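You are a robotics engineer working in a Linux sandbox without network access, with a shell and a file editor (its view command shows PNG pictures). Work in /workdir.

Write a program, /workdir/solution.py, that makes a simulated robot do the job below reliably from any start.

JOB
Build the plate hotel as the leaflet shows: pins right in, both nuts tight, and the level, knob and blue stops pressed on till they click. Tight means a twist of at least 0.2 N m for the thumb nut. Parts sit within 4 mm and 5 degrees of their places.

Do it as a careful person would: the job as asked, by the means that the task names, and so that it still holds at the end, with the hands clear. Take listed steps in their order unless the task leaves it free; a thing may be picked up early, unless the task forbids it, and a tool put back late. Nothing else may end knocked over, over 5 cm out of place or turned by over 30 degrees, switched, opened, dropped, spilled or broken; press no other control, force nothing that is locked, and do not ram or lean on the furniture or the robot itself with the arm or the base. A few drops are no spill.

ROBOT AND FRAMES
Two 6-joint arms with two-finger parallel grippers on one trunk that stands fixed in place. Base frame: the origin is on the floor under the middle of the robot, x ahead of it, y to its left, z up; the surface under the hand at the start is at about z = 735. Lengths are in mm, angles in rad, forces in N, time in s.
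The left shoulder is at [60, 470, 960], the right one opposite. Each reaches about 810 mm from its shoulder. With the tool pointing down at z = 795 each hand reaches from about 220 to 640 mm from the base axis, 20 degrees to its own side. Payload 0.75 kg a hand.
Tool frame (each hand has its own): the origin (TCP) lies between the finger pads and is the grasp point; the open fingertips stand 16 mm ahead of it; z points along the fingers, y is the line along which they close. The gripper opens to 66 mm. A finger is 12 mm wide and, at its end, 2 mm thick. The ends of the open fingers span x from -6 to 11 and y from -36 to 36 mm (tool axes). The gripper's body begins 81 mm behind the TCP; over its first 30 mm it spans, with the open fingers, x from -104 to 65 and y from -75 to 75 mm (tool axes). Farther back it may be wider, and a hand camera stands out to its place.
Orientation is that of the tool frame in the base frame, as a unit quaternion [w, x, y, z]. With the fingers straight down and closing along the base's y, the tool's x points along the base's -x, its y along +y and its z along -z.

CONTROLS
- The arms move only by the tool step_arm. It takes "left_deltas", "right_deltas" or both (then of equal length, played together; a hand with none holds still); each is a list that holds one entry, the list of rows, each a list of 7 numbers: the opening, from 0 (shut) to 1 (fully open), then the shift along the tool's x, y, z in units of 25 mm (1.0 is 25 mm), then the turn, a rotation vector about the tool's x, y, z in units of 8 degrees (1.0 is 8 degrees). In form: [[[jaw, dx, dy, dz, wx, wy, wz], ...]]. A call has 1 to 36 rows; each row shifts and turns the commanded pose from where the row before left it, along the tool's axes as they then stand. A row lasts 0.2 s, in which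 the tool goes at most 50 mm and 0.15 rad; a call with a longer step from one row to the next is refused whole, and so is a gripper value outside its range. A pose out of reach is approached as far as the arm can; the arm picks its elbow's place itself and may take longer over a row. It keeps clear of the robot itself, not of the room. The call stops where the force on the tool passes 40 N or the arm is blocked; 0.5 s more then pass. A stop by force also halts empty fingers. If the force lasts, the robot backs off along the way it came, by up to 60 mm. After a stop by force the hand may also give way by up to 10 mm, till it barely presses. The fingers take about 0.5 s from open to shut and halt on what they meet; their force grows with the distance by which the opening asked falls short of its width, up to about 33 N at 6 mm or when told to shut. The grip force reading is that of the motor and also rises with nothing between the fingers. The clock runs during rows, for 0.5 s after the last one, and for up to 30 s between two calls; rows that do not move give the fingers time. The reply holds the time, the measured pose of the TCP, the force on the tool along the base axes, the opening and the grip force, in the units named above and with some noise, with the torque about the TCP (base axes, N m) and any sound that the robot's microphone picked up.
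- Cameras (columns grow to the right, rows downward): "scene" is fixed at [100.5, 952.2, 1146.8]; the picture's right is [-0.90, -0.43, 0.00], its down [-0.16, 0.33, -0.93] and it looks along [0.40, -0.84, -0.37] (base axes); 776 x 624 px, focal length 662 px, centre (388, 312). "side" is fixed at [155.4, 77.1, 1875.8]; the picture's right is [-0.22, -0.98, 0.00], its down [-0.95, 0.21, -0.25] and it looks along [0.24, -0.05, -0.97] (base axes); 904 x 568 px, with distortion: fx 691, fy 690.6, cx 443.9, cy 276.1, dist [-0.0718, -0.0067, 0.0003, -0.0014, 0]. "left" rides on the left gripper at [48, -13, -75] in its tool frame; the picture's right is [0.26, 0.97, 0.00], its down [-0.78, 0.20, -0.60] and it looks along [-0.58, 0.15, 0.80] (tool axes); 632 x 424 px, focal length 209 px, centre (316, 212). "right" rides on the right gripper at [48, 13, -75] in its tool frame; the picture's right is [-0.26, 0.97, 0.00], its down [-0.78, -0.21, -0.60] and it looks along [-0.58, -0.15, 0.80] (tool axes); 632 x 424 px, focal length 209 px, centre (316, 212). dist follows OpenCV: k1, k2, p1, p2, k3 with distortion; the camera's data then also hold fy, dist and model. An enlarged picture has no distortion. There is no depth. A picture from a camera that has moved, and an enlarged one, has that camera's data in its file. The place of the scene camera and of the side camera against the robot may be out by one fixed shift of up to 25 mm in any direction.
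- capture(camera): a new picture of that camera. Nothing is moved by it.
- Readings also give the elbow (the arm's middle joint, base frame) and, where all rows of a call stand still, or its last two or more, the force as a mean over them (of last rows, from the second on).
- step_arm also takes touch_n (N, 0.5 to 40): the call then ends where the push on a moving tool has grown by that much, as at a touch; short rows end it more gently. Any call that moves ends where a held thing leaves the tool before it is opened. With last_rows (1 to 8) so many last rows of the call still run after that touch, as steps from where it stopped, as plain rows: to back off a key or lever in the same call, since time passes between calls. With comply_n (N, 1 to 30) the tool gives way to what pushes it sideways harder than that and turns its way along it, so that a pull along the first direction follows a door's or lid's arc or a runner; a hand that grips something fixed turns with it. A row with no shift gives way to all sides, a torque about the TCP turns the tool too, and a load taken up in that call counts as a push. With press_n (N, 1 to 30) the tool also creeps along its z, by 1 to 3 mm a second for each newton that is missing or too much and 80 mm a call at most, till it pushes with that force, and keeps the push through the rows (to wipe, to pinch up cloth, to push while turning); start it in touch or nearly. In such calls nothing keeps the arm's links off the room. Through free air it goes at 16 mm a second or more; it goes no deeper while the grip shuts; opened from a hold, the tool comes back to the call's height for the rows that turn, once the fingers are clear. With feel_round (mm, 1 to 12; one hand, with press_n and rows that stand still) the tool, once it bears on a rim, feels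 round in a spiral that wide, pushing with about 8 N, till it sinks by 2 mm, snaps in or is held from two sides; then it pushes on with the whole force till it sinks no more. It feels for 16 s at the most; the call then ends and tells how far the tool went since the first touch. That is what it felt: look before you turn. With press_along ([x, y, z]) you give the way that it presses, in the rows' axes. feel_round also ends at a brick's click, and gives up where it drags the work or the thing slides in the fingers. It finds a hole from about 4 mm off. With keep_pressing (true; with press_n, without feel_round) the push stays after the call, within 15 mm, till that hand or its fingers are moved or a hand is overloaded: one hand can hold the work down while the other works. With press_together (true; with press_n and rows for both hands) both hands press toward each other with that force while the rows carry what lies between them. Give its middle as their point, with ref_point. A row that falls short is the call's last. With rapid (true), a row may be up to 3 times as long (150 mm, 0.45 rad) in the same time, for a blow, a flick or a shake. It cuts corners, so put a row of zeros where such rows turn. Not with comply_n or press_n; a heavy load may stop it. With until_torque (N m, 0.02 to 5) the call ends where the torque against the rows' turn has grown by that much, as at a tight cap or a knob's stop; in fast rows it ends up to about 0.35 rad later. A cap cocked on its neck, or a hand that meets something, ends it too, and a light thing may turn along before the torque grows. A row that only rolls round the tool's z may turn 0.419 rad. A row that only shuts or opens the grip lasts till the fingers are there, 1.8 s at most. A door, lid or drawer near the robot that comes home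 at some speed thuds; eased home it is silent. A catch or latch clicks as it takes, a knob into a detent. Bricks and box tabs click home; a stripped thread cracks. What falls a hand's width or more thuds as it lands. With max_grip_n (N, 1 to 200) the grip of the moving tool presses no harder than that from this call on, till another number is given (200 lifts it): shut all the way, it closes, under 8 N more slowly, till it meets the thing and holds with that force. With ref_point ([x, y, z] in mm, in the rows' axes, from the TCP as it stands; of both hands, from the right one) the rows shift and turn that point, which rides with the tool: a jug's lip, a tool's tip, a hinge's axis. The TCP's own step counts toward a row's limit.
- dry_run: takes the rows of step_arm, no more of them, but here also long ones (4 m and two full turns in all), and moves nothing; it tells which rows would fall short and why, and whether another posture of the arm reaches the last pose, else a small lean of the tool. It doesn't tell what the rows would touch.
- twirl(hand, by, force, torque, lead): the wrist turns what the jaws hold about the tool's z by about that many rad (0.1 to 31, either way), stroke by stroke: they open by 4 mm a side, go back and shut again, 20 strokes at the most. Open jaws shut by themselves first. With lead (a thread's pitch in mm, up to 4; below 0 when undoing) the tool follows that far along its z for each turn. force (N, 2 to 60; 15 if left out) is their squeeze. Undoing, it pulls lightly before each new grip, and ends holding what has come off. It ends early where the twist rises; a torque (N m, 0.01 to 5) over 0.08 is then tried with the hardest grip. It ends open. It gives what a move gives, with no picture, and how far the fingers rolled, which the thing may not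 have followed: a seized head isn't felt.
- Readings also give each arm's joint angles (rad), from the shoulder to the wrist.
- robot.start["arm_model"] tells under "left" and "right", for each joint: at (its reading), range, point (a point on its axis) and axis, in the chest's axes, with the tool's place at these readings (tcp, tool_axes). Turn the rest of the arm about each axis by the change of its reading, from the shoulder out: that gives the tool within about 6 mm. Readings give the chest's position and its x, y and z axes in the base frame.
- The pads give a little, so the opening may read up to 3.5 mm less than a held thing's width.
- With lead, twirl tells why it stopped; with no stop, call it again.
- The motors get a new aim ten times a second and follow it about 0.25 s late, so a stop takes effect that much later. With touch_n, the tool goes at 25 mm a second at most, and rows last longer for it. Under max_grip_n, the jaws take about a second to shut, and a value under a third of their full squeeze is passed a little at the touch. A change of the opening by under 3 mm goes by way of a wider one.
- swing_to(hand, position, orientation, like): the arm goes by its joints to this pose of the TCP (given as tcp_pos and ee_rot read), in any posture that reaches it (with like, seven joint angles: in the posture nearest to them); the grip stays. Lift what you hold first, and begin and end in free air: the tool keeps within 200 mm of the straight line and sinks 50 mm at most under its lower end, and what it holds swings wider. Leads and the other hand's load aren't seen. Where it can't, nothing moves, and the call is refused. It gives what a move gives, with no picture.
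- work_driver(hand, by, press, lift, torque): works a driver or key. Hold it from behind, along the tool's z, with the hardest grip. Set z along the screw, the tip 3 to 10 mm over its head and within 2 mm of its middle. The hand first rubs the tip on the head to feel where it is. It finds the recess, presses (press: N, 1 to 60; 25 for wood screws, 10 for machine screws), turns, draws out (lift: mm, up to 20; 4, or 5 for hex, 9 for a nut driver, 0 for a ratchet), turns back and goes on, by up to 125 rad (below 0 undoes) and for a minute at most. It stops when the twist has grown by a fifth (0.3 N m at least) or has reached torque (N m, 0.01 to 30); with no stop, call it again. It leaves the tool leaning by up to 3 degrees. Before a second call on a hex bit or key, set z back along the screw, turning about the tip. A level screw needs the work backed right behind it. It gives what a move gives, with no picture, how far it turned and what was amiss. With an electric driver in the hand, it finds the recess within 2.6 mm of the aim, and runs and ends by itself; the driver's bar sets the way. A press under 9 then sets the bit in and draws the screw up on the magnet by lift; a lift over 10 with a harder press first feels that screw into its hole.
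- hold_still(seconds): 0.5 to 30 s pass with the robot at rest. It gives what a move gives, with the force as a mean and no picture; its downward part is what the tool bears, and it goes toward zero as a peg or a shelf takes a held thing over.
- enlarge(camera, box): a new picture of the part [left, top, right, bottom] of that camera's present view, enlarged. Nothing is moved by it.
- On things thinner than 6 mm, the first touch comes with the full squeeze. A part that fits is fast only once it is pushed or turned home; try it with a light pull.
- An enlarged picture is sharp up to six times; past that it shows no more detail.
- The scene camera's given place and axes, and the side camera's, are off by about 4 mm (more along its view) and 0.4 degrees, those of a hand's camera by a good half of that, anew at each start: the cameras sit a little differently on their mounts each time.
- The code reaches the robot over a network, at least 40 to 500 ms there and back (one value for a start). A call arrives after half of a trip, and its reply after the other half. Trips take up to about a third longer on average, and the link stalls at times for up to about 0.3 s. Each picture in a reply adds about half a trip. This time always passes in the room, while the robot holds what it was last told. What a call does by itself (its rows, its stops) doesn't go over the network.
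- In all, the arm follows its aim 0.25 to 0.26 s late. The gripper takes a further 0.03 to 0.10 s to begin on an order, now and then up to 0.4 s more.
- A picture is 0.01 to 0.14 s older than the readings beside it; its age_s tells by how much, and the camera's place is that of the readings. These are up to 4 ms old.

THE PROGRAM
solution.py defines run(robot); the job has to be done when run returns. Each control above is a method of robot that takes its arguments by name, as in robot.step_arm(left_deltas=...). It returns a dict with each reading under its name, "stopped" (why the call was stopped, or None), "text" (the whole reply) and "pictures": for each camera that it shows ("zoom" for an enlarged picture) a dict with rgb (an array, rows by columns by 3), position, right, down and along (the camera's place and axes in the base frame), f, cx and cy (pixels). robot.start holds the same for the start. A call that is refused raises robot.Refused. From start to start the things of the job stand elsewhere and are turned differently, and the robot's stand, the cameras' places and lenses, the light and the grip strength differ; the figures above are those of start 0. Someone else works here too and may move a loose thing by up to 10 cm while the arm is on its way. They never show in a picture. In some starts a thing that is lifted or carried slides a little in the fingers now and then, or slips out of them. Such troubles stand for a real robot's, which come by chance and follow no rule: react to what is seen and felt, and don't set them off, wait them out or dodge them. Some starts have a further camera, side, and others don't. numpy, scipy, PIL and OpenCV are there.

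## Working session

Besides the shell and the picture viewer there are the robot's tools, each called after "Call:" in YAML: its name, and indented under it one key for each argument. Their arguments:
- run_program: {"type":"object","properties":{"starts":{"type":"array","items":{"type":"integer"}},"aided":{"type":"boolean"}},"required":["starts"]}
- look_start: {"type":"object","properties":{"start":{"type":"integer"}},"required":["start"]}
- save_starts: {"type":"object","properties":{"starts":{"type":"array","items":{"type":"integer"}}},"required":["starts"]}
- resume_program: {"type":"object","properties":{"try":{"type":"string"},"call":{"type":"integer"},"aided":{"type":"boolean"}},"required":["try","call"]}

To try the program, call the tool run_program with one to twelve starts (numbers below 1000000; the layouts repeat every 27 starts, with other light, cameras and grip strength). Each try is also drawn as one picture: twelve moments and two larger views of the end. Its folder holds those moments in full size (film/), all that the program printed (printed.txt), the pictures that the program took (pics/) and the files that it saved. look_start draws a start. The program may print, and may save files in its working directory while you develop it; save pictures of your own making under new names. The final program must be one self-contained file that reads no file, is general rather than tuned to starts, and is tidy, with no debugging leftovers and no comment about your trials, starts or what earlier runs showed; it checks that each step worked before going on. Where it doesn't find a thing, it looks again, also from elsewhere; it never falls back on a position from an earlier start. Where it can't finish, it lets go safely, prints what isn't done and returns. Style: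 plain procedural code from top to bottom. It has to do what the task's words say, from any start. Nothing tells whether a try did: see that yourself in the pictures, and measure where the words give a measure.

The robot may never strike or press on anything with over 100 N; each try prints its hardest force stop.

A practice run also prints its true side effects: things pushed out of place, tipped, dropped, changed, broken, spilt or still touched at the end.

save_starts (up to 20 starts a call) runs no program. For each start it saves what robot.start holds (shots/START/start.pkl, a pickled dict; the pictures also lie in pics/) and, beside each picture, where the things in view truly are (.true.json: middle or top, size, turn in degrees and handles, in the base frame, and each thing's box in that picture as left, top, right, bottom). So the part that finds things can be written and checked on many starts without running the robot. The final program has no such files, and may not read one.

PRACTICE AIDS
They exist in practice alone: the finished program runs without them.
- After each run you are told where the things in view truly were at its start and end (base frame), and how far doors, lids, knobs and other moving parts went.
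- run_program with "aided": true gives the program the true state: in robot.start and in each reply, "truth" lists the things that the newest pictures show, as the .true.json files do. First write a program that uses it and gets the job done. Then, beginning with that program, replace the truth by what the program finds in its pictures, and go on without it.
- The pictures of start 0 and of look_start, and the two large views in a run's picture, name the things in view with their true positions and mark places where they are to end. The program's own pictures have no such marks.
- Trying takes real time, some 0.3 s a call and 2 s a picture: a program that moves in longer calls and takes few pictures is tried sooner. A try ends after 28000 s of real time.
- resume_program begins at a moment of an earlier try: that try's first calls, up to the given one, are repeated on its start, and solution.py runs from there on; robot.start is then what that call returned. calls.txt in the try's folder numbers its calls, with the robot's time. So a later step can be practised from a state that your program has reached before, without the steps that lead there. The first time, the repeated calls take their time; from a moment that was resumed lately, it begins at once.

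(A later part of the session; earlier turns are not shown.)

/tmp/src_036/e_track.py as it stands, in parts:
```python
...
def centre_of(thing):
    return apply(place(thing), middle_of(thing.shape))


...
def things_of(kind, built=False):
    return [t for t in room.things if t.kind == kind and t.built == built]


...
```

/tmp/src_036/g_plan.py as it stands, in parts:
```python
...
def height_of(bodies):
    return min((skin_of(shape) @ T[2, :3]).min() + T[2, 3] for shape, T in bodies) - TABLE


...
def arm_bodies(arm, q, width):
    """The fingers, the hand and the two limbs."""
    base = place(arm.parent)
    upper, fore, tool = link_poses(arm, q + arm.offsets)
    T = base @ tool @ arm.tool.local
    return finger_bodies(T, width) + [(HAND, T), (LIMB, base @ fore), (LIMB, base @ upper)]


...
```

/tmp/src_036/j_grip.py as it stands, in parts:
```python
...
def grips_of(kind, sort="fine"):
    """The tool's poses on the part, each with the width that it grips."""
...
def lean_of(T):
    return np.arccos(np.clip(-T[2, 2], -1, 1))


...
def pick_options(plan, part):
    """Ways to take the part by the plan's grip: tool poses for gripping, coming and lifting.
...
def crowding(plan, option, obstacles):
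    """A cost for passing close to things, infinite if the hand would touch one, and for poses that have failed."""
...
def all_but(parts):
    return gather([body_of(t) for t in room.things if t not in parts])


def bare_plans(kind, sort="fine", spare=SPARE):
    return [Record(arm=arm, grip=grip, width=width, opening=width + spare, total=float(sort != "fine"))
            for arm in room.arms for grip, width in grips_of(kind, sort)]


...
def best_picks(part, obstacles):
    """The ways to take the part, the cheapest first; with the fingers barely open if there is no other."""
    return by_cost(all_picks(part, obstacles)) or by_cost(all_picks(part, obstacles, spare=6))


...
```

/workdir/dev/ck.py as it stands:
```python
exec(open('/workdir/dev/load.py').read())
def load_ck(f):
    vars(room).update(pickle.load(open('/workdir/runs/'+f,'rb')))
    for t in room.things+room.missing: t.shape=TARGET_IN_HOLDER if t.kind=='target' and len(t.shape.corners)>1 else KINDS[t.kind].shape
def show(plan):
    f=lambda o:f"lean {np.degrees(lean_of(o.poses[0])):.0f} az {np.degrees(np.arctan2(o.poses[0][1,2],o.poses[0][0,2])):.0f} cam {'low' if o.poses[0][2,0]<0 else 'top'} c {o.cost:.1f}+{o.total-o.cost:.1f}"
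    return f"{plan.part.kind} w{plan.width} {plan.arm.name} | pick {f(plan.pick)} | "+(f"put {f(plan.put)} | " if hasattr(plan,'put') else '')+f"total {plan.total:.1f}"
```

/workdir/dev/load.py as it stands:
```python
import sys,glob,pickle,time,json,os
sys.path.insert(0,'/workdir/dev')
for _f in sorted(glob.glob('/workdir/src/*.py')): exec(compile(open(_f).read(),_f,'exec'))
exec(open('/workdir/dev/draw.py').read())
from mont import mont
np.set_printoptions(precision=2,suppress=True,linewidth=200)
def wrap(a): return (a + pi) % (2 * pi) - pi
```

```bash
cd /workdir; cat > /tmp/t4.py <<'E'
exec(open('/workdir/dev/ck.py').read())
for f in ('042_start2/ck_68.pkl','042_start3/ck_67.pkl','042_start5/ck_59.pkl','042_start7/ck_67.pkl'):
    load_ck(f);bar=things_of('bar')[0];ob=all_but([bar])
    P=best_picks(bar,ob)
    print(f,centre_of(bar).round(),len(P),[(p.width,round(np.degrees(lean_of(p.pick.poses[0]))),round(p.total,1)) for p in P][:30])
    for plan in bare_plans('bar','spare'):
        if plan.width==8:
            for o in pick_options(plan,bar):
                b=arm_bodies(plan.arm,o.path[0],plan.opening)
                print('  ',plan.arm.name,round(np.degrees(lean_of(o.poses[0]))),round(o.cost,1),crowding(plan,o,ob),round(height_of(b[:2]),1),round(height_of(b[2:4])))
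print([round(np.degrees(lean_of(g))) for g,w in grips_of('bar','spare') if w==8])
E
python /tmp/t4.py; grep -E "PLAN" runs/042_start{2,3,5,7,4,6}/log.txt | grep "bar@" | cut -c10-200
```

```text
042_start2/ck_68.pkl [ 655. -134.  746.] 0 []
042_start3/ck_67.pkl [ 714. -333.  748.] 0 []
042_start5/ck_59.pkl [ 712. -223.  749.] 0 []
042_start7/ck_67.pkl [ 668. -358.  747.] 16 [(10, 16, np.float64(1.1)), (10, 24, np.float64(1.2)), (10, 31, np.float64(1.3)), (10, 31, np.float64(1.4)), (10, 31, np.float64(1.4)), (10, 39, np.float64(1.5)), (10, 9, np.float64(1.5)), (10, 24, np.float64(1.5)), (10, 24, np.float64(1.7)), (10, 24, np.float64(2.0)), (10, 16, np.float64(2.0)), (10, 31, np.float64(2.0)), (10, 39, np.float64(2.1)), (10, 39, np.float64(2.2)), (10, 9, np.float64(2.5)), (10, 16, np.float64(2.6))]
[0, 0, 8, 8, 15, 15, 23, 23, 30, 30, 38, 38, 45, 45, 52, 52, 60, 60, 68, 68, 75, 75, 82, 83, 75, 75, 68, 68, 60, 60, 53, 53, 45, 45, 38, 38, 30, 30, 22, 22, 15, 15, 8, 8]
start2/log.txt:[41 88]  PLAN ASIDE bar@[223. -92.] right -> [ 653. -135.  748.] | pick lean 37 az 159 cam top c 0.3+0.5 | put lean 48 az 61 cam low c 0.2+0.2 | total 2.2
start3/log.txt:[38 93]  PLAN ASIDE bar@[282. -44.] right -> [ 712. -334.  748.] | pick lean 37 az 160 cam top c 0.3+0.5 | put lean 48 az 30 cam low c 0.8+0.3 | total 2.9
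start5/log.txt:[32 81]  PLAN ASIDE bar@[259. -47.] right -> [ 709. -223.  748.] | pick lean 38 az 173 cam top c 0.3+0.5 | put lean 47 az -14 cam low c 0.8+0.2 | total 2.8
start7/log.txt:[32 80]  PLAN ASIDE bar@[264. -23.] right -> [ 666. -359.  748.] | pick lean 38 az -177 cam top c 1.5+0.6 | put lean 47 az 50 cam low c 0.1+0.2 | total 3.4
start7/log.txt:[55 112]  PLAN ASIDE bar@[ 660. -366.] right -> [ 664. -361.  751.] | pick lean 15 az -37 cam low c 0.1+0.0 | put lean 29 az 39 cam low c 0.1+0.0 | total 1.2
start4/log.txt:[32 87]  PLAN ASIDE bar@[268. -46.] left -> [489. 435. 748.] | pick lean 38 az -161 cam top c 1.2+0.5 | put lean 47 az -57 cam low c 0.1+0.3 | total 3.2
start4/log.txt:[58 136]  PLAN ASIDE bar@[485. 443.] left -> [563. 484. 751.] | pick lean 2 az -53 cam low c 0.0+0.0 | put lean 25 az 118 cam low c 0.0+0.0 | total 1.0
start4/log.txt:[85 186]  PLAN ASIDE bar@[574. 472.] left -> [575. 450. 750.] | pick lean 45 az 95 cam top c 1.8+0.3 | put lean 21 az -145 cam top c 0.0+0.0 | total 3.1
start4/log.txt:[105 226]  PLAN bar@[574. 459.] left -> [275.  12. 743.] | pick lean 38 az -98 cam top c 0.4+0.0 | put lean 13 az -7 cam low c 0.0+0.0 | total 1.4 1.5s
start6/log.txt:[32 73]  PLAN ASIDE bar@[213.   7.] right -> [241. -33. 735.] | pick lean 23 az -164 cam low c 0.1+0.0 | put lean 22 az -165 cam low c 0.0+0.0 | total 1.1
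start6/log.txt:[54 103]  PLAN ASIDE bar@[241. -33.] left -> [250.  27. 735.] | pick lean 7 az -163 cam low c 0.0+0.0 | put lean 8 az -179 cam low c 0.0+0.0 | total 1.0
```

```bash
cd /workdir; wc -l src/*; cat src/k_work.py
```

```text
    88 src/a_base.py
   144 src/b_shape.py
   141 src/c_parts.py
   163 src/d_fit.py
   111 src/e_track.py
   202 src/f_arm.py
   183 src/g_plan.py
   145 src/h_look.py
   267 src/i_find.py
   263 src/j_grip.py
   415 src/k_work.py
    76 src/l_nut.py
   149 src/m_site.py
    95 src/z_run.py
  2442 total
# ---------------------------------------------------------------- keeping track of things that stray

def play_of(thing):
    """The covariance by which the thing may stray without being noticed."""
    if thing.parent is None:
        return spread_at(upright_frame(thing), [1.5, 1.5, 0.05, 0.001, 0.001, 0.015])
    if any(thing.parent is arm.tool for arm in room.arms):
        return spread_at(inv(thing.local) @ shift(PAD), [1.5, 0.1, 1.5, 0.006, 0.06, 0.006])
    spread = [0.3, 0.4, 0.2, 0.015, 0.008, 0.012] if thing.kind == "upright" else [0.4, 0.4, 0.6, 0.015, 0.015, 0.015]
    return spread_at(shift(leading_end(thing.kind)), spread)


def stray(thing, scale):
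    """Lets the thing stray by so many times its play: from where it was, or about its home if it has one."""
    kept = 1
    if thing.built and thing.home is not None:
        kept = np.sqrt(max(1 - scale ** 2, 0))
        thing.local = blend(thing.home, thing.local, kept)
    loosen(thing, play_of(thing) * scale ** 2, kept)


def belief():
    return room.cov.copy(), [t.local for t in room.things]


def believe(state):
    room.cov = state[0].copy()
    for thing, local in zip(room.things, state[1]):
        thing.local = local


def follow_up(arm, pictures, thing, least=0.6):
    """Observes a thing that may have strayed, and takes it to have strayed no more than it must."""
    before, fits = belief(), []
    for scale in (0.08, 1, 3.5):
        for loose in [t for t in room.things if rides_on(thing, t)]:
            stray(loose, scale)
        fit = fit_thing(arm, pictures, thing, thorough=scale > 1)
        fit.state = belief()
        believe(before)
        if fit.count < 12 and scale < 1:
            return None
        if fit.match >= least and fit.surprise < 25:
            fits.append(fit)
    for fit in fits:
        if fit.score + 4 > 0.96 * max(other.score for other in fits):
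            believe(fit.state)
            correct(fit.H, fit.S, fit.change, fit.cov)
            return True
    return False


def lies_reversed(arm, pictures, thing):
    """Whether a loose thing fits the pictures better end for end; if so, that is taken in."""
    long = thing.kind in ("nest", "upright", "pin")
    if thing.parent is not None or not (long or (thing.fallen and thing.kind in ("stop", "level"))):
        return False
    before, fits, middle = belief(), [], shift(middle_of(thing.shape))
    for angle in 0, pi:
        flip = rot_z(angle) if thing.kind in ("nest", "pin") else rot_y(angle)
        set_on_table(thing, place(thing) @ middle @ pose(flip) @ inv(middle), 12 if long else 2)
        fits.append((fit_thing(arm, pictures, thing, thorough=long), belief()))
        believe(before)
    (straight, _), (fit, state) = fits
    if fit.match < 0.75 or (fit.match < straight.match + 0.07 if long else fit.proof < straight.proof + 4):
        return False
    believe(state)
    correct(fit.H, fit.S, fit.change, fit.cov)
    return True


def look_at(arm, thing, margin=12):
    """Whether the thing shows about where and how it is believed to be; None if that is out of sight."""
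    pictures = look_over(arm, apply(place(thing), skin_of(thing.shape)), margin)
    return follow_up(arm, pictures, thing) and not lies_reversed(arm, pictures, thing)


def search_round(arm, thing, point):
    """Looks for a missing thing that may have fallen from this point."""
    thing.fallen = thing.kind != "foot" and thing.shape is not TARGET_IN_HOLDER
    for distance, leans, across in (370, (0, 15, 30), EY), (370, (0, 15, 30), EX), (300, (45, 60), None):
        if thing in room.missing and go_and_view(arm, (*point[:2], TABLE), distance, leans, across):
            study(arm, (*point[:2], 320))


def look_again(arm, thing):
    """Looks for a thing that has just been missed: where it was, then on the table round that."""
    middle = centre_of(thing)
    for distance, leans in (200, (0, 15, 30, 45)), (330, (0, 15, 30)), (260, (30, 45)):
        if go_and_view(arm, middle, distance, leans):
            if thing in room.things and look_at(arm, thing):
                return
            if not thing.built and thing in room.things:
                lose(thing)
            if (thing in room.missing and find_in_view(arm, shoot_clear_half(arm), thing, (*middle[:2], 170))
                    and make_sure(arm, thing)):
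                return
    if thing in room.things:
        lose(thing)
    search_round(arm, thing, middle)


# ---------------------------------------------------------------- taking a part

def steer(arm, goal, point=PAD, tolerance=0.7, tries=3):
    """Brings the tool to the goal, till this point of it is within the tolerance."""
    for _ in range(tries):
        if norm(apply(goal, point) - apply(place(arm.tool), point)) > tolerance and not glide(arm, goal):
            return False
    return True


def holds(arm, width):
    return max(width - 5, 1.2) < arm.width < width + 4


def reach_for(hand, thing, grip, approach):
    """Comes by these joint angles and shuts the fingers on the thing. Backs away and looks if that fails."""
    arm = hand.arm
    arm.jaw = min(hand.opening, OPEN)
    if not travel(arm, approach):
        return False
    seen = look_at(arm, thing)
    if seen or (seen is None and thing.fallen):
        goal = place(thing) @ grip
        if glide(arm, goal @ shift(0, 0, -12), 14) and steer(arm, goal, PAD, 1.2):
            set_jaw(arm, 0)
            if holds(arm, hand.width):
                return True
        let_go(arm, hand.opening)
        if look_at(arm, thing):
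            return False
    look_again(arm, thing)
    return False


def let_go(arm, opening):
    """Opens the fingers, leaves what they held where it is and backs away."""
    set_jaw(arm, opening - 2)
    T = place(arm.tool)
    return any(glide(arm, shift(0, 0, up) @ T @ shift(0, 0, -back))
               for back, up in ((50, 0), (30, 0), (20, 20), (0, 25)))


def grasp(plan, approach):
    """Grips the part where it is; the fingers centre and square it between them."""
    arm, part, grip, room.heard = plan.arm, plan.part, plan.pick.squared, ""
    park(other_arm(arm))
    if not reach_for(plan, part, plan.pick.grip, approach):
        return False
    if part.shape is TARGET_IN_HOLDER:
        add_thing("holder", None, place(part))
        part.shape = KINDS["target"].shape
    hand_over(part, arm.tool)
    part.built, part.local = False, part.local @ plan.pick.grip @ inv(grip)
    pads = inv(part.local) @ shift(PAD)
    loosen(part, spread_at(pads, [0.3, 2.5, 0.3, 0.04, 0.01, 0.06]))
    measure(part, arm.tool, inv(grip), spread_at(pads, [30, 0.15, 30, 0.006, 1, 0.006]))
    return True


def take(plan):
    """Grips and lifts the part. One that is then held, but not seen where it should be, is put back."""
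    if not grasp(plan, plan.pick.path[1]):
        return False
    arm, part, low = plan.arm, plan.part, place(plan.arm.tool)
    glide(arm, shift(plan.pick.poses[2][:3, 3] - plan.pick.poses[0][:3, 3]) @ low)
    if look_at(arm, part, 8):
        return True
    set_jaw(arm, 0, 3)
    if part.kind == "target" or not holds(arm, plan.width) or look_at(arm, part, 8) is not False:
        return True
    glide(arm, low)
    hand_over(part, None)
    let_go(arm, plan.opening)
    look_again(arm, part)
    return False


# ---------------------------------------------------------------- fitting a part

SNAP_FITS = "knob", "stop", "level"


def tool_at(plan, offset):
    """The tool's pose that holds the part at this offset from its seat."""
    return seat_pose(plan.seat) @ shift(offset) @ plan.put.symmetry @ inv(plan.part.local @ plan.pick.symmetry)


def offset_of(plan):
    """Where the part's leading end is, from where it belongs."""
    tip = leading_end(plan.part.kind)
    return apply(inv(seat_pose(plan.seat)) @ place(plan.part), tip) - tip


def still_out(plan):
    return -offset_of(plan) @ plan.seat.way


def way_in_hand(plan):
    return (inv(place(plan.arm.tool)) @ seat_pose(plan.seat))[:3, :3] @ plan.seat.way


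def has_snapped(plan):
    """Whether a snap fit has clicked since it was gripped, and has not popped out since."""
    return plan.seat.kind in SNAP_FITS and max(map(room.heard.rfind, ("snap", "click"))) > room.heard.rfind("pop")


def has_entered(plan):
    inside = still_out(plan) < plan.seat.depth - 3 and norm(np.cross(offset_of(plan), plan.seat.way)) < 6
    return inside or has_snapped(plan)


def is_home(plan):
    """Whether the part is right in and square; a long one must not be turned aside either."""
    kind, way = plan.seat.kind, plan.seat.way
    tilt = turn_vector(inv(seat_pose(plan.seat) @ plan.put.symmetry @ inv(plan.pick.symmetry)) @ place(plan.part))
    aside = {"nest": 2.3, "upright": 6, "bar": 6, "post": 6, "target": 6}.get(kind, 360)
    return (norm(offset_of(plan)) < 4 and still_out(plan) < 2.5
            and norm(np.cross(tilt, way)) < radians(6) and abs(tilt @ way) < radians(aside))


def look_at_fit(plan):
    """Looks at the part's leading end and at the mouth of its seat. False if either isn't there."""
    arm, part, seat = plan.arm, plan.part, plan.seat
    tip = leading_end(part.kind)
    points = [apply(place(part), tip), apply(seat_pose(seat), tip - seat.depth * seat.way)]
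    pictures = look_over(arm, points, np.clip(norm(part.shape.hi - part.shape.lo) / 1.5, 22, 34))
    return False not in [follow_up(arm, pictures, thing) for thing in (part, seat.parent)]


def search_pattern(way):
    """Offsets across the way, from the middle outward."""
    a, b = [axis for axis in np.eye(3) if axis @ way == 0]
    rings = (0, 3), (1.2, 5), (2.3, 4)
    return [r * (a * cos(2.4 * k + r) + b * sin(2.4 * k + r)) for r, count in rings for k in range(count)]


def sink_to_mouth(plan, aside):
    """Brings the part just short of the mouth in short steps, so that no joint turns back."""
    seat, corrections = plan.seat, 0
    for _ in range(6):
        above = still_out(plan) - seat.depth
        corrections += above < 4.5
        if corrections > 2 or (corrections and norm(np.cross(offset_of(plan) - aside, seat.way)) < 0.7):
            break
        height = min(above - 0.3, max(3.5, 0.55 * above))
        glide(plan.arm, tool_at(plan, aside - seat.way * (seat.depth + height)))


def enter(plan, aside, feel):
    """Tries to bring the part's leading end into the mouth of its seat, if need be by feel.

    Returns by how much it drifted aside on the way.
    """
    arm, seat, drift = plan.arm, plan.seat, np.zeros(3)
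    glide(arm, tool_at(plan, aside - seat.way * (seat.depth + 11)))
    look_at_fit(plan)
    sink_to_mouth(plan, aside)
    if holds(arm, plan.width):
        shove(arm, line_to(arm, tool_at(plan, aside - seat.way * (seat.depth - 6.5)), 2.5))
        if not has_entered(plan):
            drift = np.cross(seat.way, np.cross(offset_of(plan) - aside, seat.way))
            relax(arm)
            if feel:
                command(arm, [arm.aim], press_n=3, feel_round=3, press_along=way_in_hand(plan).tolist())
                stand_easy(arm)
        look_at_fit(plan)
    return drift


def push_along(plan, newtons):
    force = way_in_hand(plan) * newtons
    press(plan.arm, np.r_[force, np.cross(PAD, force)])


def push_home(plan):
    """Slides the entered part to the end of its way and presses it there.

    A snap fit is pressed till it clicks, and lightly from then on, since it comes off at a slight pull.
    """
    arm, seat = plan.arm, plan.seat
    if not has_snapped(plan):
        shove(arm, line_to(arm, tool_at(plan, seat.way * 2), 5))
    for newtons in (8, 13, 18, 23, 27) if seat.kind in SNAP_FITS else (seat.force,):
        if not has_snapped(plan):
            push_along(plan, newtons)
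    if seat.kind in SNAP_FITS:
        push_along(plan, 4)
    else:
        relax(arm)
    if not has_snapped(plan):
        look_at_fit(plan)
    return has_snapped(plan) if seat.kind in SNAP_FITS else is_home(plan)


def can_go_on(plan):
    """Whether the part is still held, and so that the hand can bring it home."""
    q = joints_for(plan.arm, tool_at(plan, 2 * plan.seat.way))
    return (holds(plan.arm, plan.width) and q is not None
            and gap(arm_bodies(plan.arm, q, plan.width)[2:4], all_but([plan.part]), 2) >= 2)


def insert(plan):
    """Brings the held part home from the stage, or from where it already is; else takes it back to the stage.

    A snap fit that is in but has twice not clicked is left there, to be gripped anew.
    """
    arm, seat = plan.arm, plan.seat
    drift, pushes = np.zeros(3), 0
    for count, aside in enumerate(search_pattern(seat.way)):
        if can_go_on(plan) and (count or not has_entered(plan)):
            feel = count in (5, 9) and len(KINDS[seat.kind].turns) == 24
            drift = enter(plan, aside - 0.6 * np.clip(drift, -2, 2), feel)
        if not can_go_on(plan):
            break
        pushes += has_entered(plan)
        if has_entered(plan) and (push_home(plan) or (pushes > 1 and is_home(plan))):
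            return True
    if holds(arm, plan.width):
        for step in seat.way * min(still_out(plan) - seat.depth - 8, 0), seat.stage + seat.way * (seat.depth + 8):
            glide(arm, shift(seat_pose(seat)[:3, :3] @ step) @ place(arm.tool))
    return False


def carry(plan):
    """Takes the held part to the stage of its seat."""
    for _ in range(3):
        stage = joints_for(plan.arm, tool_at(plan, plan.seat.stage))
        if holds(plan.arm, plan.width) and stage is not None and travel(plan.arm, stage):
            return holds(plan.arm, plan.width)
    return False


def release(plan):
    """Leaves the part in its seat, and looks whether it stays there."""
    arm, part, seat = plan.arm, plan.part, plan.seat
    hand_over(part, seat.parent)
    part.built, part.plan = seat.parent is not None, plan
    home = seat.home @ plan.put.symmetry @ inv(plan.pick.symmetry)
    if part.built:
        part.home = None if part.kind == "nut" else home
        loosen(part, play_of(part))
        measure(part, seat.parent, home, play_of(part))
    else:
        set_on_table(part, shift(*part.local[:2, 3] - home[:2, 3], 0) @ home, 3)
    let_go(arm, plan.opening)
    part.fast = has_snapped(plan)
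    if not look_at(arm, part):
        look_again(arm, part)


def set_down(plan):
    """Lowers the held part onto its spot on the table."""
    arm, way = plan.arm, plan.seat.way
    look_at(arm, plan.part, 8)
    steer(arm, tool_at(plan, -4 * way))
    shove(arm, line_to(arm, tool_at(plan, 3 * way), 3))
    relax(arm)
    release(plan)


def give_up(plan):
    """Gets rid of a part that did not go in: puts it on a free spot, or else back, and looks how it lies."""
    arm, part = plan.arm, plan.part
    if holds(arm, plan.width):
        room.letdowns += [plan.pick.poses[0], plan.put.poses[0]]
        grip = shift(4 * KINDS[part.kind].rest[2, :3]) @ inv(part.local @ plan.pick.symmetry)
        held, obstacles = Record(**{**vars(plan), "grip": grip, "total": 0}), gather(surroundings(arm))
        downs = filter(None, (with_put(held, spot, obstacles, 3) for spot in free_spots(part)))
        for down in itertools.islice(downs, 8):
            if holds(arm, plan.width) and carry(down):
                return set_down(down)
    if holds(arm, plan.width) and travel(arm, plan.pick.path[2]):
        glide(arm, shift(0, 0, 3 - height_of(moving_bodies(arm, arm.q, plan.opening))) @ place(arm.tool))
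    hand_over(part, None)
    lose(part)
    let_go(arm, plan.opening)
    search_round(arm, part, centre_of(part))


def fit_in(plan):
    """Inserts the held part and lets go of it. One that slips there may have stayed in the seat."""
    if insert(plan) or not holds(plan.arm, plan.width):
        release(plan)
    else:
        give_up(plan)


def move_part(plan):
    """Takes a part to its seat, or to a spot on the table."""
    if not take(plan):
        room.letdowns.append(plan.pick.poses[0])
    elif not carry(plan):
        give_up(plan)
    elif plan.seat.parent is None:
        set_down(plan)
    elif look_at_fit(plan) or look_at_fit(plan):
        fit_in(plan)
    else:
        if look_at(plan.arm, plan.seat.parent) is False:
            look_again(plan.arm, things_of("foot")[0])
        give_up(plan)


def press_in_again(part):
    """Grips a part that is in its seat and pushes it home once more.

    A snap fit that is home, and makes no sound under the full force, has clicked unheard before.
    """
    plan = part.plan
    approach = joints_for(plan.arm, place(part) @ plan.pick.grip @ shift(0, 0, -50))
    if approach is not None and grasp(plan, approach):
        fit_in(plan)
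        part.fast = part.built and (part.fast or (is_home(plan) and "pop" not in room.heard))
```

```bash
cd /workdir; cat src/z_run.py src/m_site.py
```

```text
# ---------------------------------------------------------------- the job

def set_up(robot):
    vars(room).update(robot=robot, cov=np.zeros((0, 0)), nodes=[], things=[], missing=[], heard="", letdowns=[],
                      chance=np.random.RandomState(0), verbose=0)
    stand = add_thing("stand", None, np.eye(4), [0.1, 0.1, 12, 0.002, 0.002, 0.001])
    room.arms = [add_arm(name, stand, robot.start) for name in ("left", "right")]
    for arm in room.arms:
        calibrate_camera(arm, make_picture(robot.start["pictures"][arm.name]))
    for kind, count in KIT.items():
        for _ in range(count):
            lose(add_thing(kind, None, np.eye(4)))
    next(t for t in room.missing if t.kind == "target").shape = TARGET_IN_HOLDER


def part_in(seat):
    return next((t for t in things_of(seat.kind, True)
                 if t.parent is seat.parent and norm(t.local[:3, 3] - seat.local[:3, 3]) < 25), None)


def is_done(part):
    """Whether a part that has been put in needs no more work."""
    return part.fast if part.kind in ("nut", *SNAP_FITS) else is_home(part.plan)


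def advance(parts, seats):
    """Makes the next move toward filling the seats, with a fallen part first. False if there is none."""
    fallen, foot = [part for part in parts if part.fallen], things_of("foot")[0]
    site = place(foot)
    if norm(site[:3, 3] - foot.site[:3, 3]) > 20:
        make_room(foot, SITE)
        return True
    plan = (fallen and plan_next(fallen, seats)) or plan_next(parts, seats)
    if plan:
        move_part(plan)
    return (bool(plan) or any(put_aside(part, lambda t: not can_be_taken(t, site)) for part in fallen)
            or clear_around(parts, site))


def fill(seats):
    """Fits a part into each of the seats. Returns whether that worked."""
    kind = seats[0].kind
    for _ in range(8 * len(seats)):
        unfinished = [part for part in map(part_in, seats) if part and not is_done(part)]
        empty = [seat for seat in seats if not part_in(seat)]
        if unfinished:
            (screw_down if kind == "nut" else press_in_again)(unfinished[0])
        elif empty:
            look_for([kind, "foot"])
            if not (things_of("foot") and things_of(kind) and advance(things_of(kind), empty)):
                return False
        else:
            return True
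    return False


def steps():
    """The leaflet's steps: for each a name and the seats to fill."""
    foot = things_of("foot")[0]
    yield "uprights", [make_seat("upright", foot, (x, 75.8, 14), 40, 8) for x in (-60, 60)]
    pins = [make_seat("pin", foot, (x, 61.8, 34), 29, 8, EY) for x in (-60, 60)]
    yield "pins", pins
    yield "tie bar", [make_seat("bar", foot, (0, 75.8, 199.2), 23, 5)]
    uprights = things_of("upright", True)
    yield "thumb nuts", [make_seat("nut", upright, (0, 0, NUT_DOWN + 6.8), 6, 3) for upright in uprights]
    yield "knob", [make_seat("knob", things_of("bar", True)[0], (0, 0, 10), 12, 20)]
    for pin in things_of("pin", True):
        press_in_again(pin)
    yield "pins", pins
    for name, height in ("lower", 49.9), ("upper", 120.2):
        nests = [make_seat("nest", u, (0, -93.1, height), 21.8, 4, aside=-25 * EY) for u in uprights]
        yield name + " nests", nests
        yield name + " stops", [make_seat("stop", part_in(nest), (0, -74.6, 29.8), 10, 20) for nest in nests]
        yield name + " nests", nests
    yield "post", [make_seat("post", foot, (138, -59.8, 14), 16, 10)]
    yield "level", [make_seat("level", foot, (-135.3, -59.8, 14), 6, 20)]
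    yield "camera target", [make_seat("target", things_of("post", True)[0], (0, 0, 44), 14, 4)]


def build():
    if not (things_of("foot") and make_room(things_of("foot")[0], SITE)):
        print("Not done: the foot could not be found or brought into reach, and nothing is built.")
        return
    for name, seats in steps():
        if not fill(seats):
            print("Not done:", name, "and the steps after it.")
            return


def run(robot):
    set_up(robot)
    survey()
    build()
    for arm in room.arms:
        park(arm)
# ---------------------------------------------------------------- making room
# The hands can build the hotel only with its front toward them, and cannot reach behind its tower.

SITE, NEAR_SITE = [pose(rot_z(-pi / 2), (x, -30, TABLE)) for x in (440, 398)]
LAG = 0.11
PLATE = make_shape([box(-165, 165, -100, 100, 0, 55, 8)])
TOWER = make_shape([box(-90, 90, 55, 95, 0, 240, 8)])
SHELVES = make_shape([box(-110, 110, -105, 55, 0, 165, 8)])


def stands_well(foot, site):
    miss = twist_of(inv(site) @ place(foot))
    return abs(miss[0]) < 75 and -60 < miss[1] < 35 and abs(miss[5]) < 0.12


def way_of(foot, site):
    """The poses by which the foot is drawn near, then to the middle, and then turned.

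    The turn ends LAG beyond the site, since the soft arms trail by that much.
    """
    T, way = place(foot), []
    beyond = site @ pose(rot_z(np.copysign(LAG, yaw_of(inv(T) @ site))))
    stops = [T, pose(T[:3, :3], (site[0, 3], *T[1:3, 3])), pose(T[:3, :3], (*site[:2, 3], T[2, 3])), site, beyond]
    for A, B in zip(stops, stops[1:]) if not stands_well(foot, site) else ():
        move = twist_of(inv(A) @ B)
        count = int(max(norm(move[:3]) / 15, norm(move[3:]) / 0.1))
        way += [blend(A, B, (k + 1) / count) for k in range(count)]
    return way


def loose_parts():
    """The parts that may be moved about on the table, the largest first."""
    return sorted((t for t in room.things if t.kind in KIT and t.kind not in ("foot", "leaflet", "target")
                   and t.parent is None), key=lambda t: -np.prod(t.shape.hi - t.shape.lo))


def can_be_taken(part, site):
    """Whether a hand that reaches the part's seat will get at the part when its turn comes."""
    hands = {"post": ["right"], "level": ["left"]}.get(part.kind, ["left", "right"])
    built = {"upright": [], **dict.fromkeys(("pin", "bar", "nut", "knob"), [TOWER])}.get(part.kind, [TOWER, SHELVES])
    obstacles = gather([(shape, site) for shape in [KINDS["foot"].shape] + built]
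                       + [body_of(t) for t in room.things if t.kind in ("stand", "leaflet", "target")])
    return any(plan.arm.name in hands for plan in all_picks(part, obstacles, 2.7))


def put_aside(part, lies_badly):
    """Takes the part to a free spot where it does not lie badly. False if there is no way to."""
    obstacles = all_but([part])
    picks = best_picks(part, obstacles)
    spots = (spot for spot in free_spots(part) if picks and not lies_badly(lying_at(part, spot)))
    plans = filter(None, (complete(picks, with_put, spot, obstacles) for spot in itertools.islice(spots, 150)))
    plans = by_cost(itertools.islice(plans, 3))
    if plans:
        move_part(plans[0])
    return bool(plans)


def clear_around(parts, site):
    """Moves one neighbour away from these parts."""
    near = gather([body_of(part) for part in parts])

    def distance(other):
        return gap([body_of(other)], near, 90)
    return any(put_aside(other, lambda t: distance(t) < 90 or not can_be_taken(t, site))
               for other in sorted(loose_parts(), key=distance) if other not in parts and distance(other) < 90)


def hauls_for(arm, foot, way):
    """The grips on the foot by which the arm can follow the start of the way."""
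    found = []
    for grip, width in grips_of("foot"):
        path = []
        for T in [place(foot) @ grip @ shift(0, 0, -BACK_OFF)] + [T @ grip for T in [place(foot)] + way[:12]]:
            q = joints_for(arm, T)
            if q is None or awkwardness(q) > 0.9 or (path and np.abs(q - path[-1]).max() > 0.6):
                break
            path.append(q)
        if len(path) > 2 and lean_of(grip) < radians(55):
            found.append(Record(arm=arm, grip=grip, width=width, opening=width + SPARE, path=path,
                                point=apply(grip, PAD), letdowns=letdowns_at(place(foot) @ grip)))
    return found


def plan_haul(foot, way, obstacles):
    """A grip for each hand, far apart, with which both follow the way for long; or none."""
    def merit(pair):
        lever = min(norm(pair[0].point - pair[1].point), 220)
        shallow = sum(hand.point[2] < 22 for hand in pair)
        return min(len(hand.path) - 2 for hand in pair) * lever ** 2 * (lever > 100) / (
            1 + 3 * shallow + sum(0.3 * lean_of(hand.grip) ** 2 + 2 * hand.letdowns for hand in pair))

    def is_clear(pair):
        for angles in zip(*[hand.path for hand in pair]):
            left, right = [arm_bodies(hand.arm, q, hand.opening) for hand, q in zip(pair, angles)]
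            if gap(left, gather(right), 25) < 25 or gap(left[:4] + right[:4], obstacles, 8) < 8:
                return False
        return True
    pairs = sorted(itertools.product(*[hauls_for(arm, foot, way) for arm in room.arms]), key=merit, reverse=True)
    return next((pair for pair in pairs if merit(pair) > 0 and is_clear(pair)), ())


def haul(foot, hands):
    """Grips the foot with both hands and slides it over the table."""
    park(hands[1].arm)
    holding = list(itertools.takewhile(lambda hand: reach_for(hand, foot, hand.grip, hand.path[0]), hands))
    if len(holding) == 2:
        count = min(len(hand.path) for hand in hands)
        paths = [np.linspace(a, b, 3)[1:] for hand in hands
                 for a, b in zip([hand.arm.q] + hand.path[2:count], hand.path[2:count])]
        play([(hand.arm, aims_for(hand.arm, path)) for hand, path in zip(hands, np.reshape(paths, (2, -1, 6)))])
        for hand in hands:
            relax(hand.arm)
        now, own = [apply(place(hand.arm.tool), PAD) for hand in hands], [hand.point for hand in hands]
        R = rot_z(np.arctan2(*(now[1] - now[0])[1::-1]) - np.arctan2(*(own[1] - own[0])[1::-1]))
        set_on_table(foot, pose(R, (*(np.mean(now, 0) - R @ np.mean(own, 0))[:2], TABLE)), 5)
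    room.letdowns += [place(foot) @ hand.grip for hand in hands[:len(holding) + 1] if not holds(hand.arm, hand.width)]
    for hand in holding:
        let_go(hand.arm, hand.opening)
    if not look_at(hands[0].arm, foot):
        look_again(hands[0].arm, foot)


def make_room(foot, site):
    """Brings the foot to where it can be worked on, and first every part out of its way and into reach.

    If a part is hemmed in behind the foot, the foot is drawn nearer.
    """
    def lies_badly(part, margin=22):
        return gap([body_of(part)], swept, margin) < margin or not can_be_taken(part, site if way else place(foot))
    for _ in range(60):
        if not look_for(["foot"]):
            return False
        way = way_of(foot, site)
        hands = plan_haul(foot, way, all_but([foot]))
        wanted = hands or plan_haul(foot, way, all_but([foot] + loose_parts()))
        swept = gather([(PLATE, T) for T in way] + [body for hand in wanted for q in hand.path
                                                    for body in arm_bodies(hand.arm, q, hand.opening)[:4]])
        strays = [part for part in loose_parts() if lies_badly(part, 8)]
        if any(put_aside(part, lies_badly) for part in strays):
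            continue
        hemmed_in = [part for part in strays if not best_picks(part, all_but([part]))]
        if hands:
            haul(foot, hands)
        elif not (hemmed_in and clear_around(hemmed_in, place(foot))):
            if hemmed_in and site is SITE:
                make_room(foot, NEAR_SITE)
            break
    foot.site = place(foot)
    return stands_well(foot, SITE)
```

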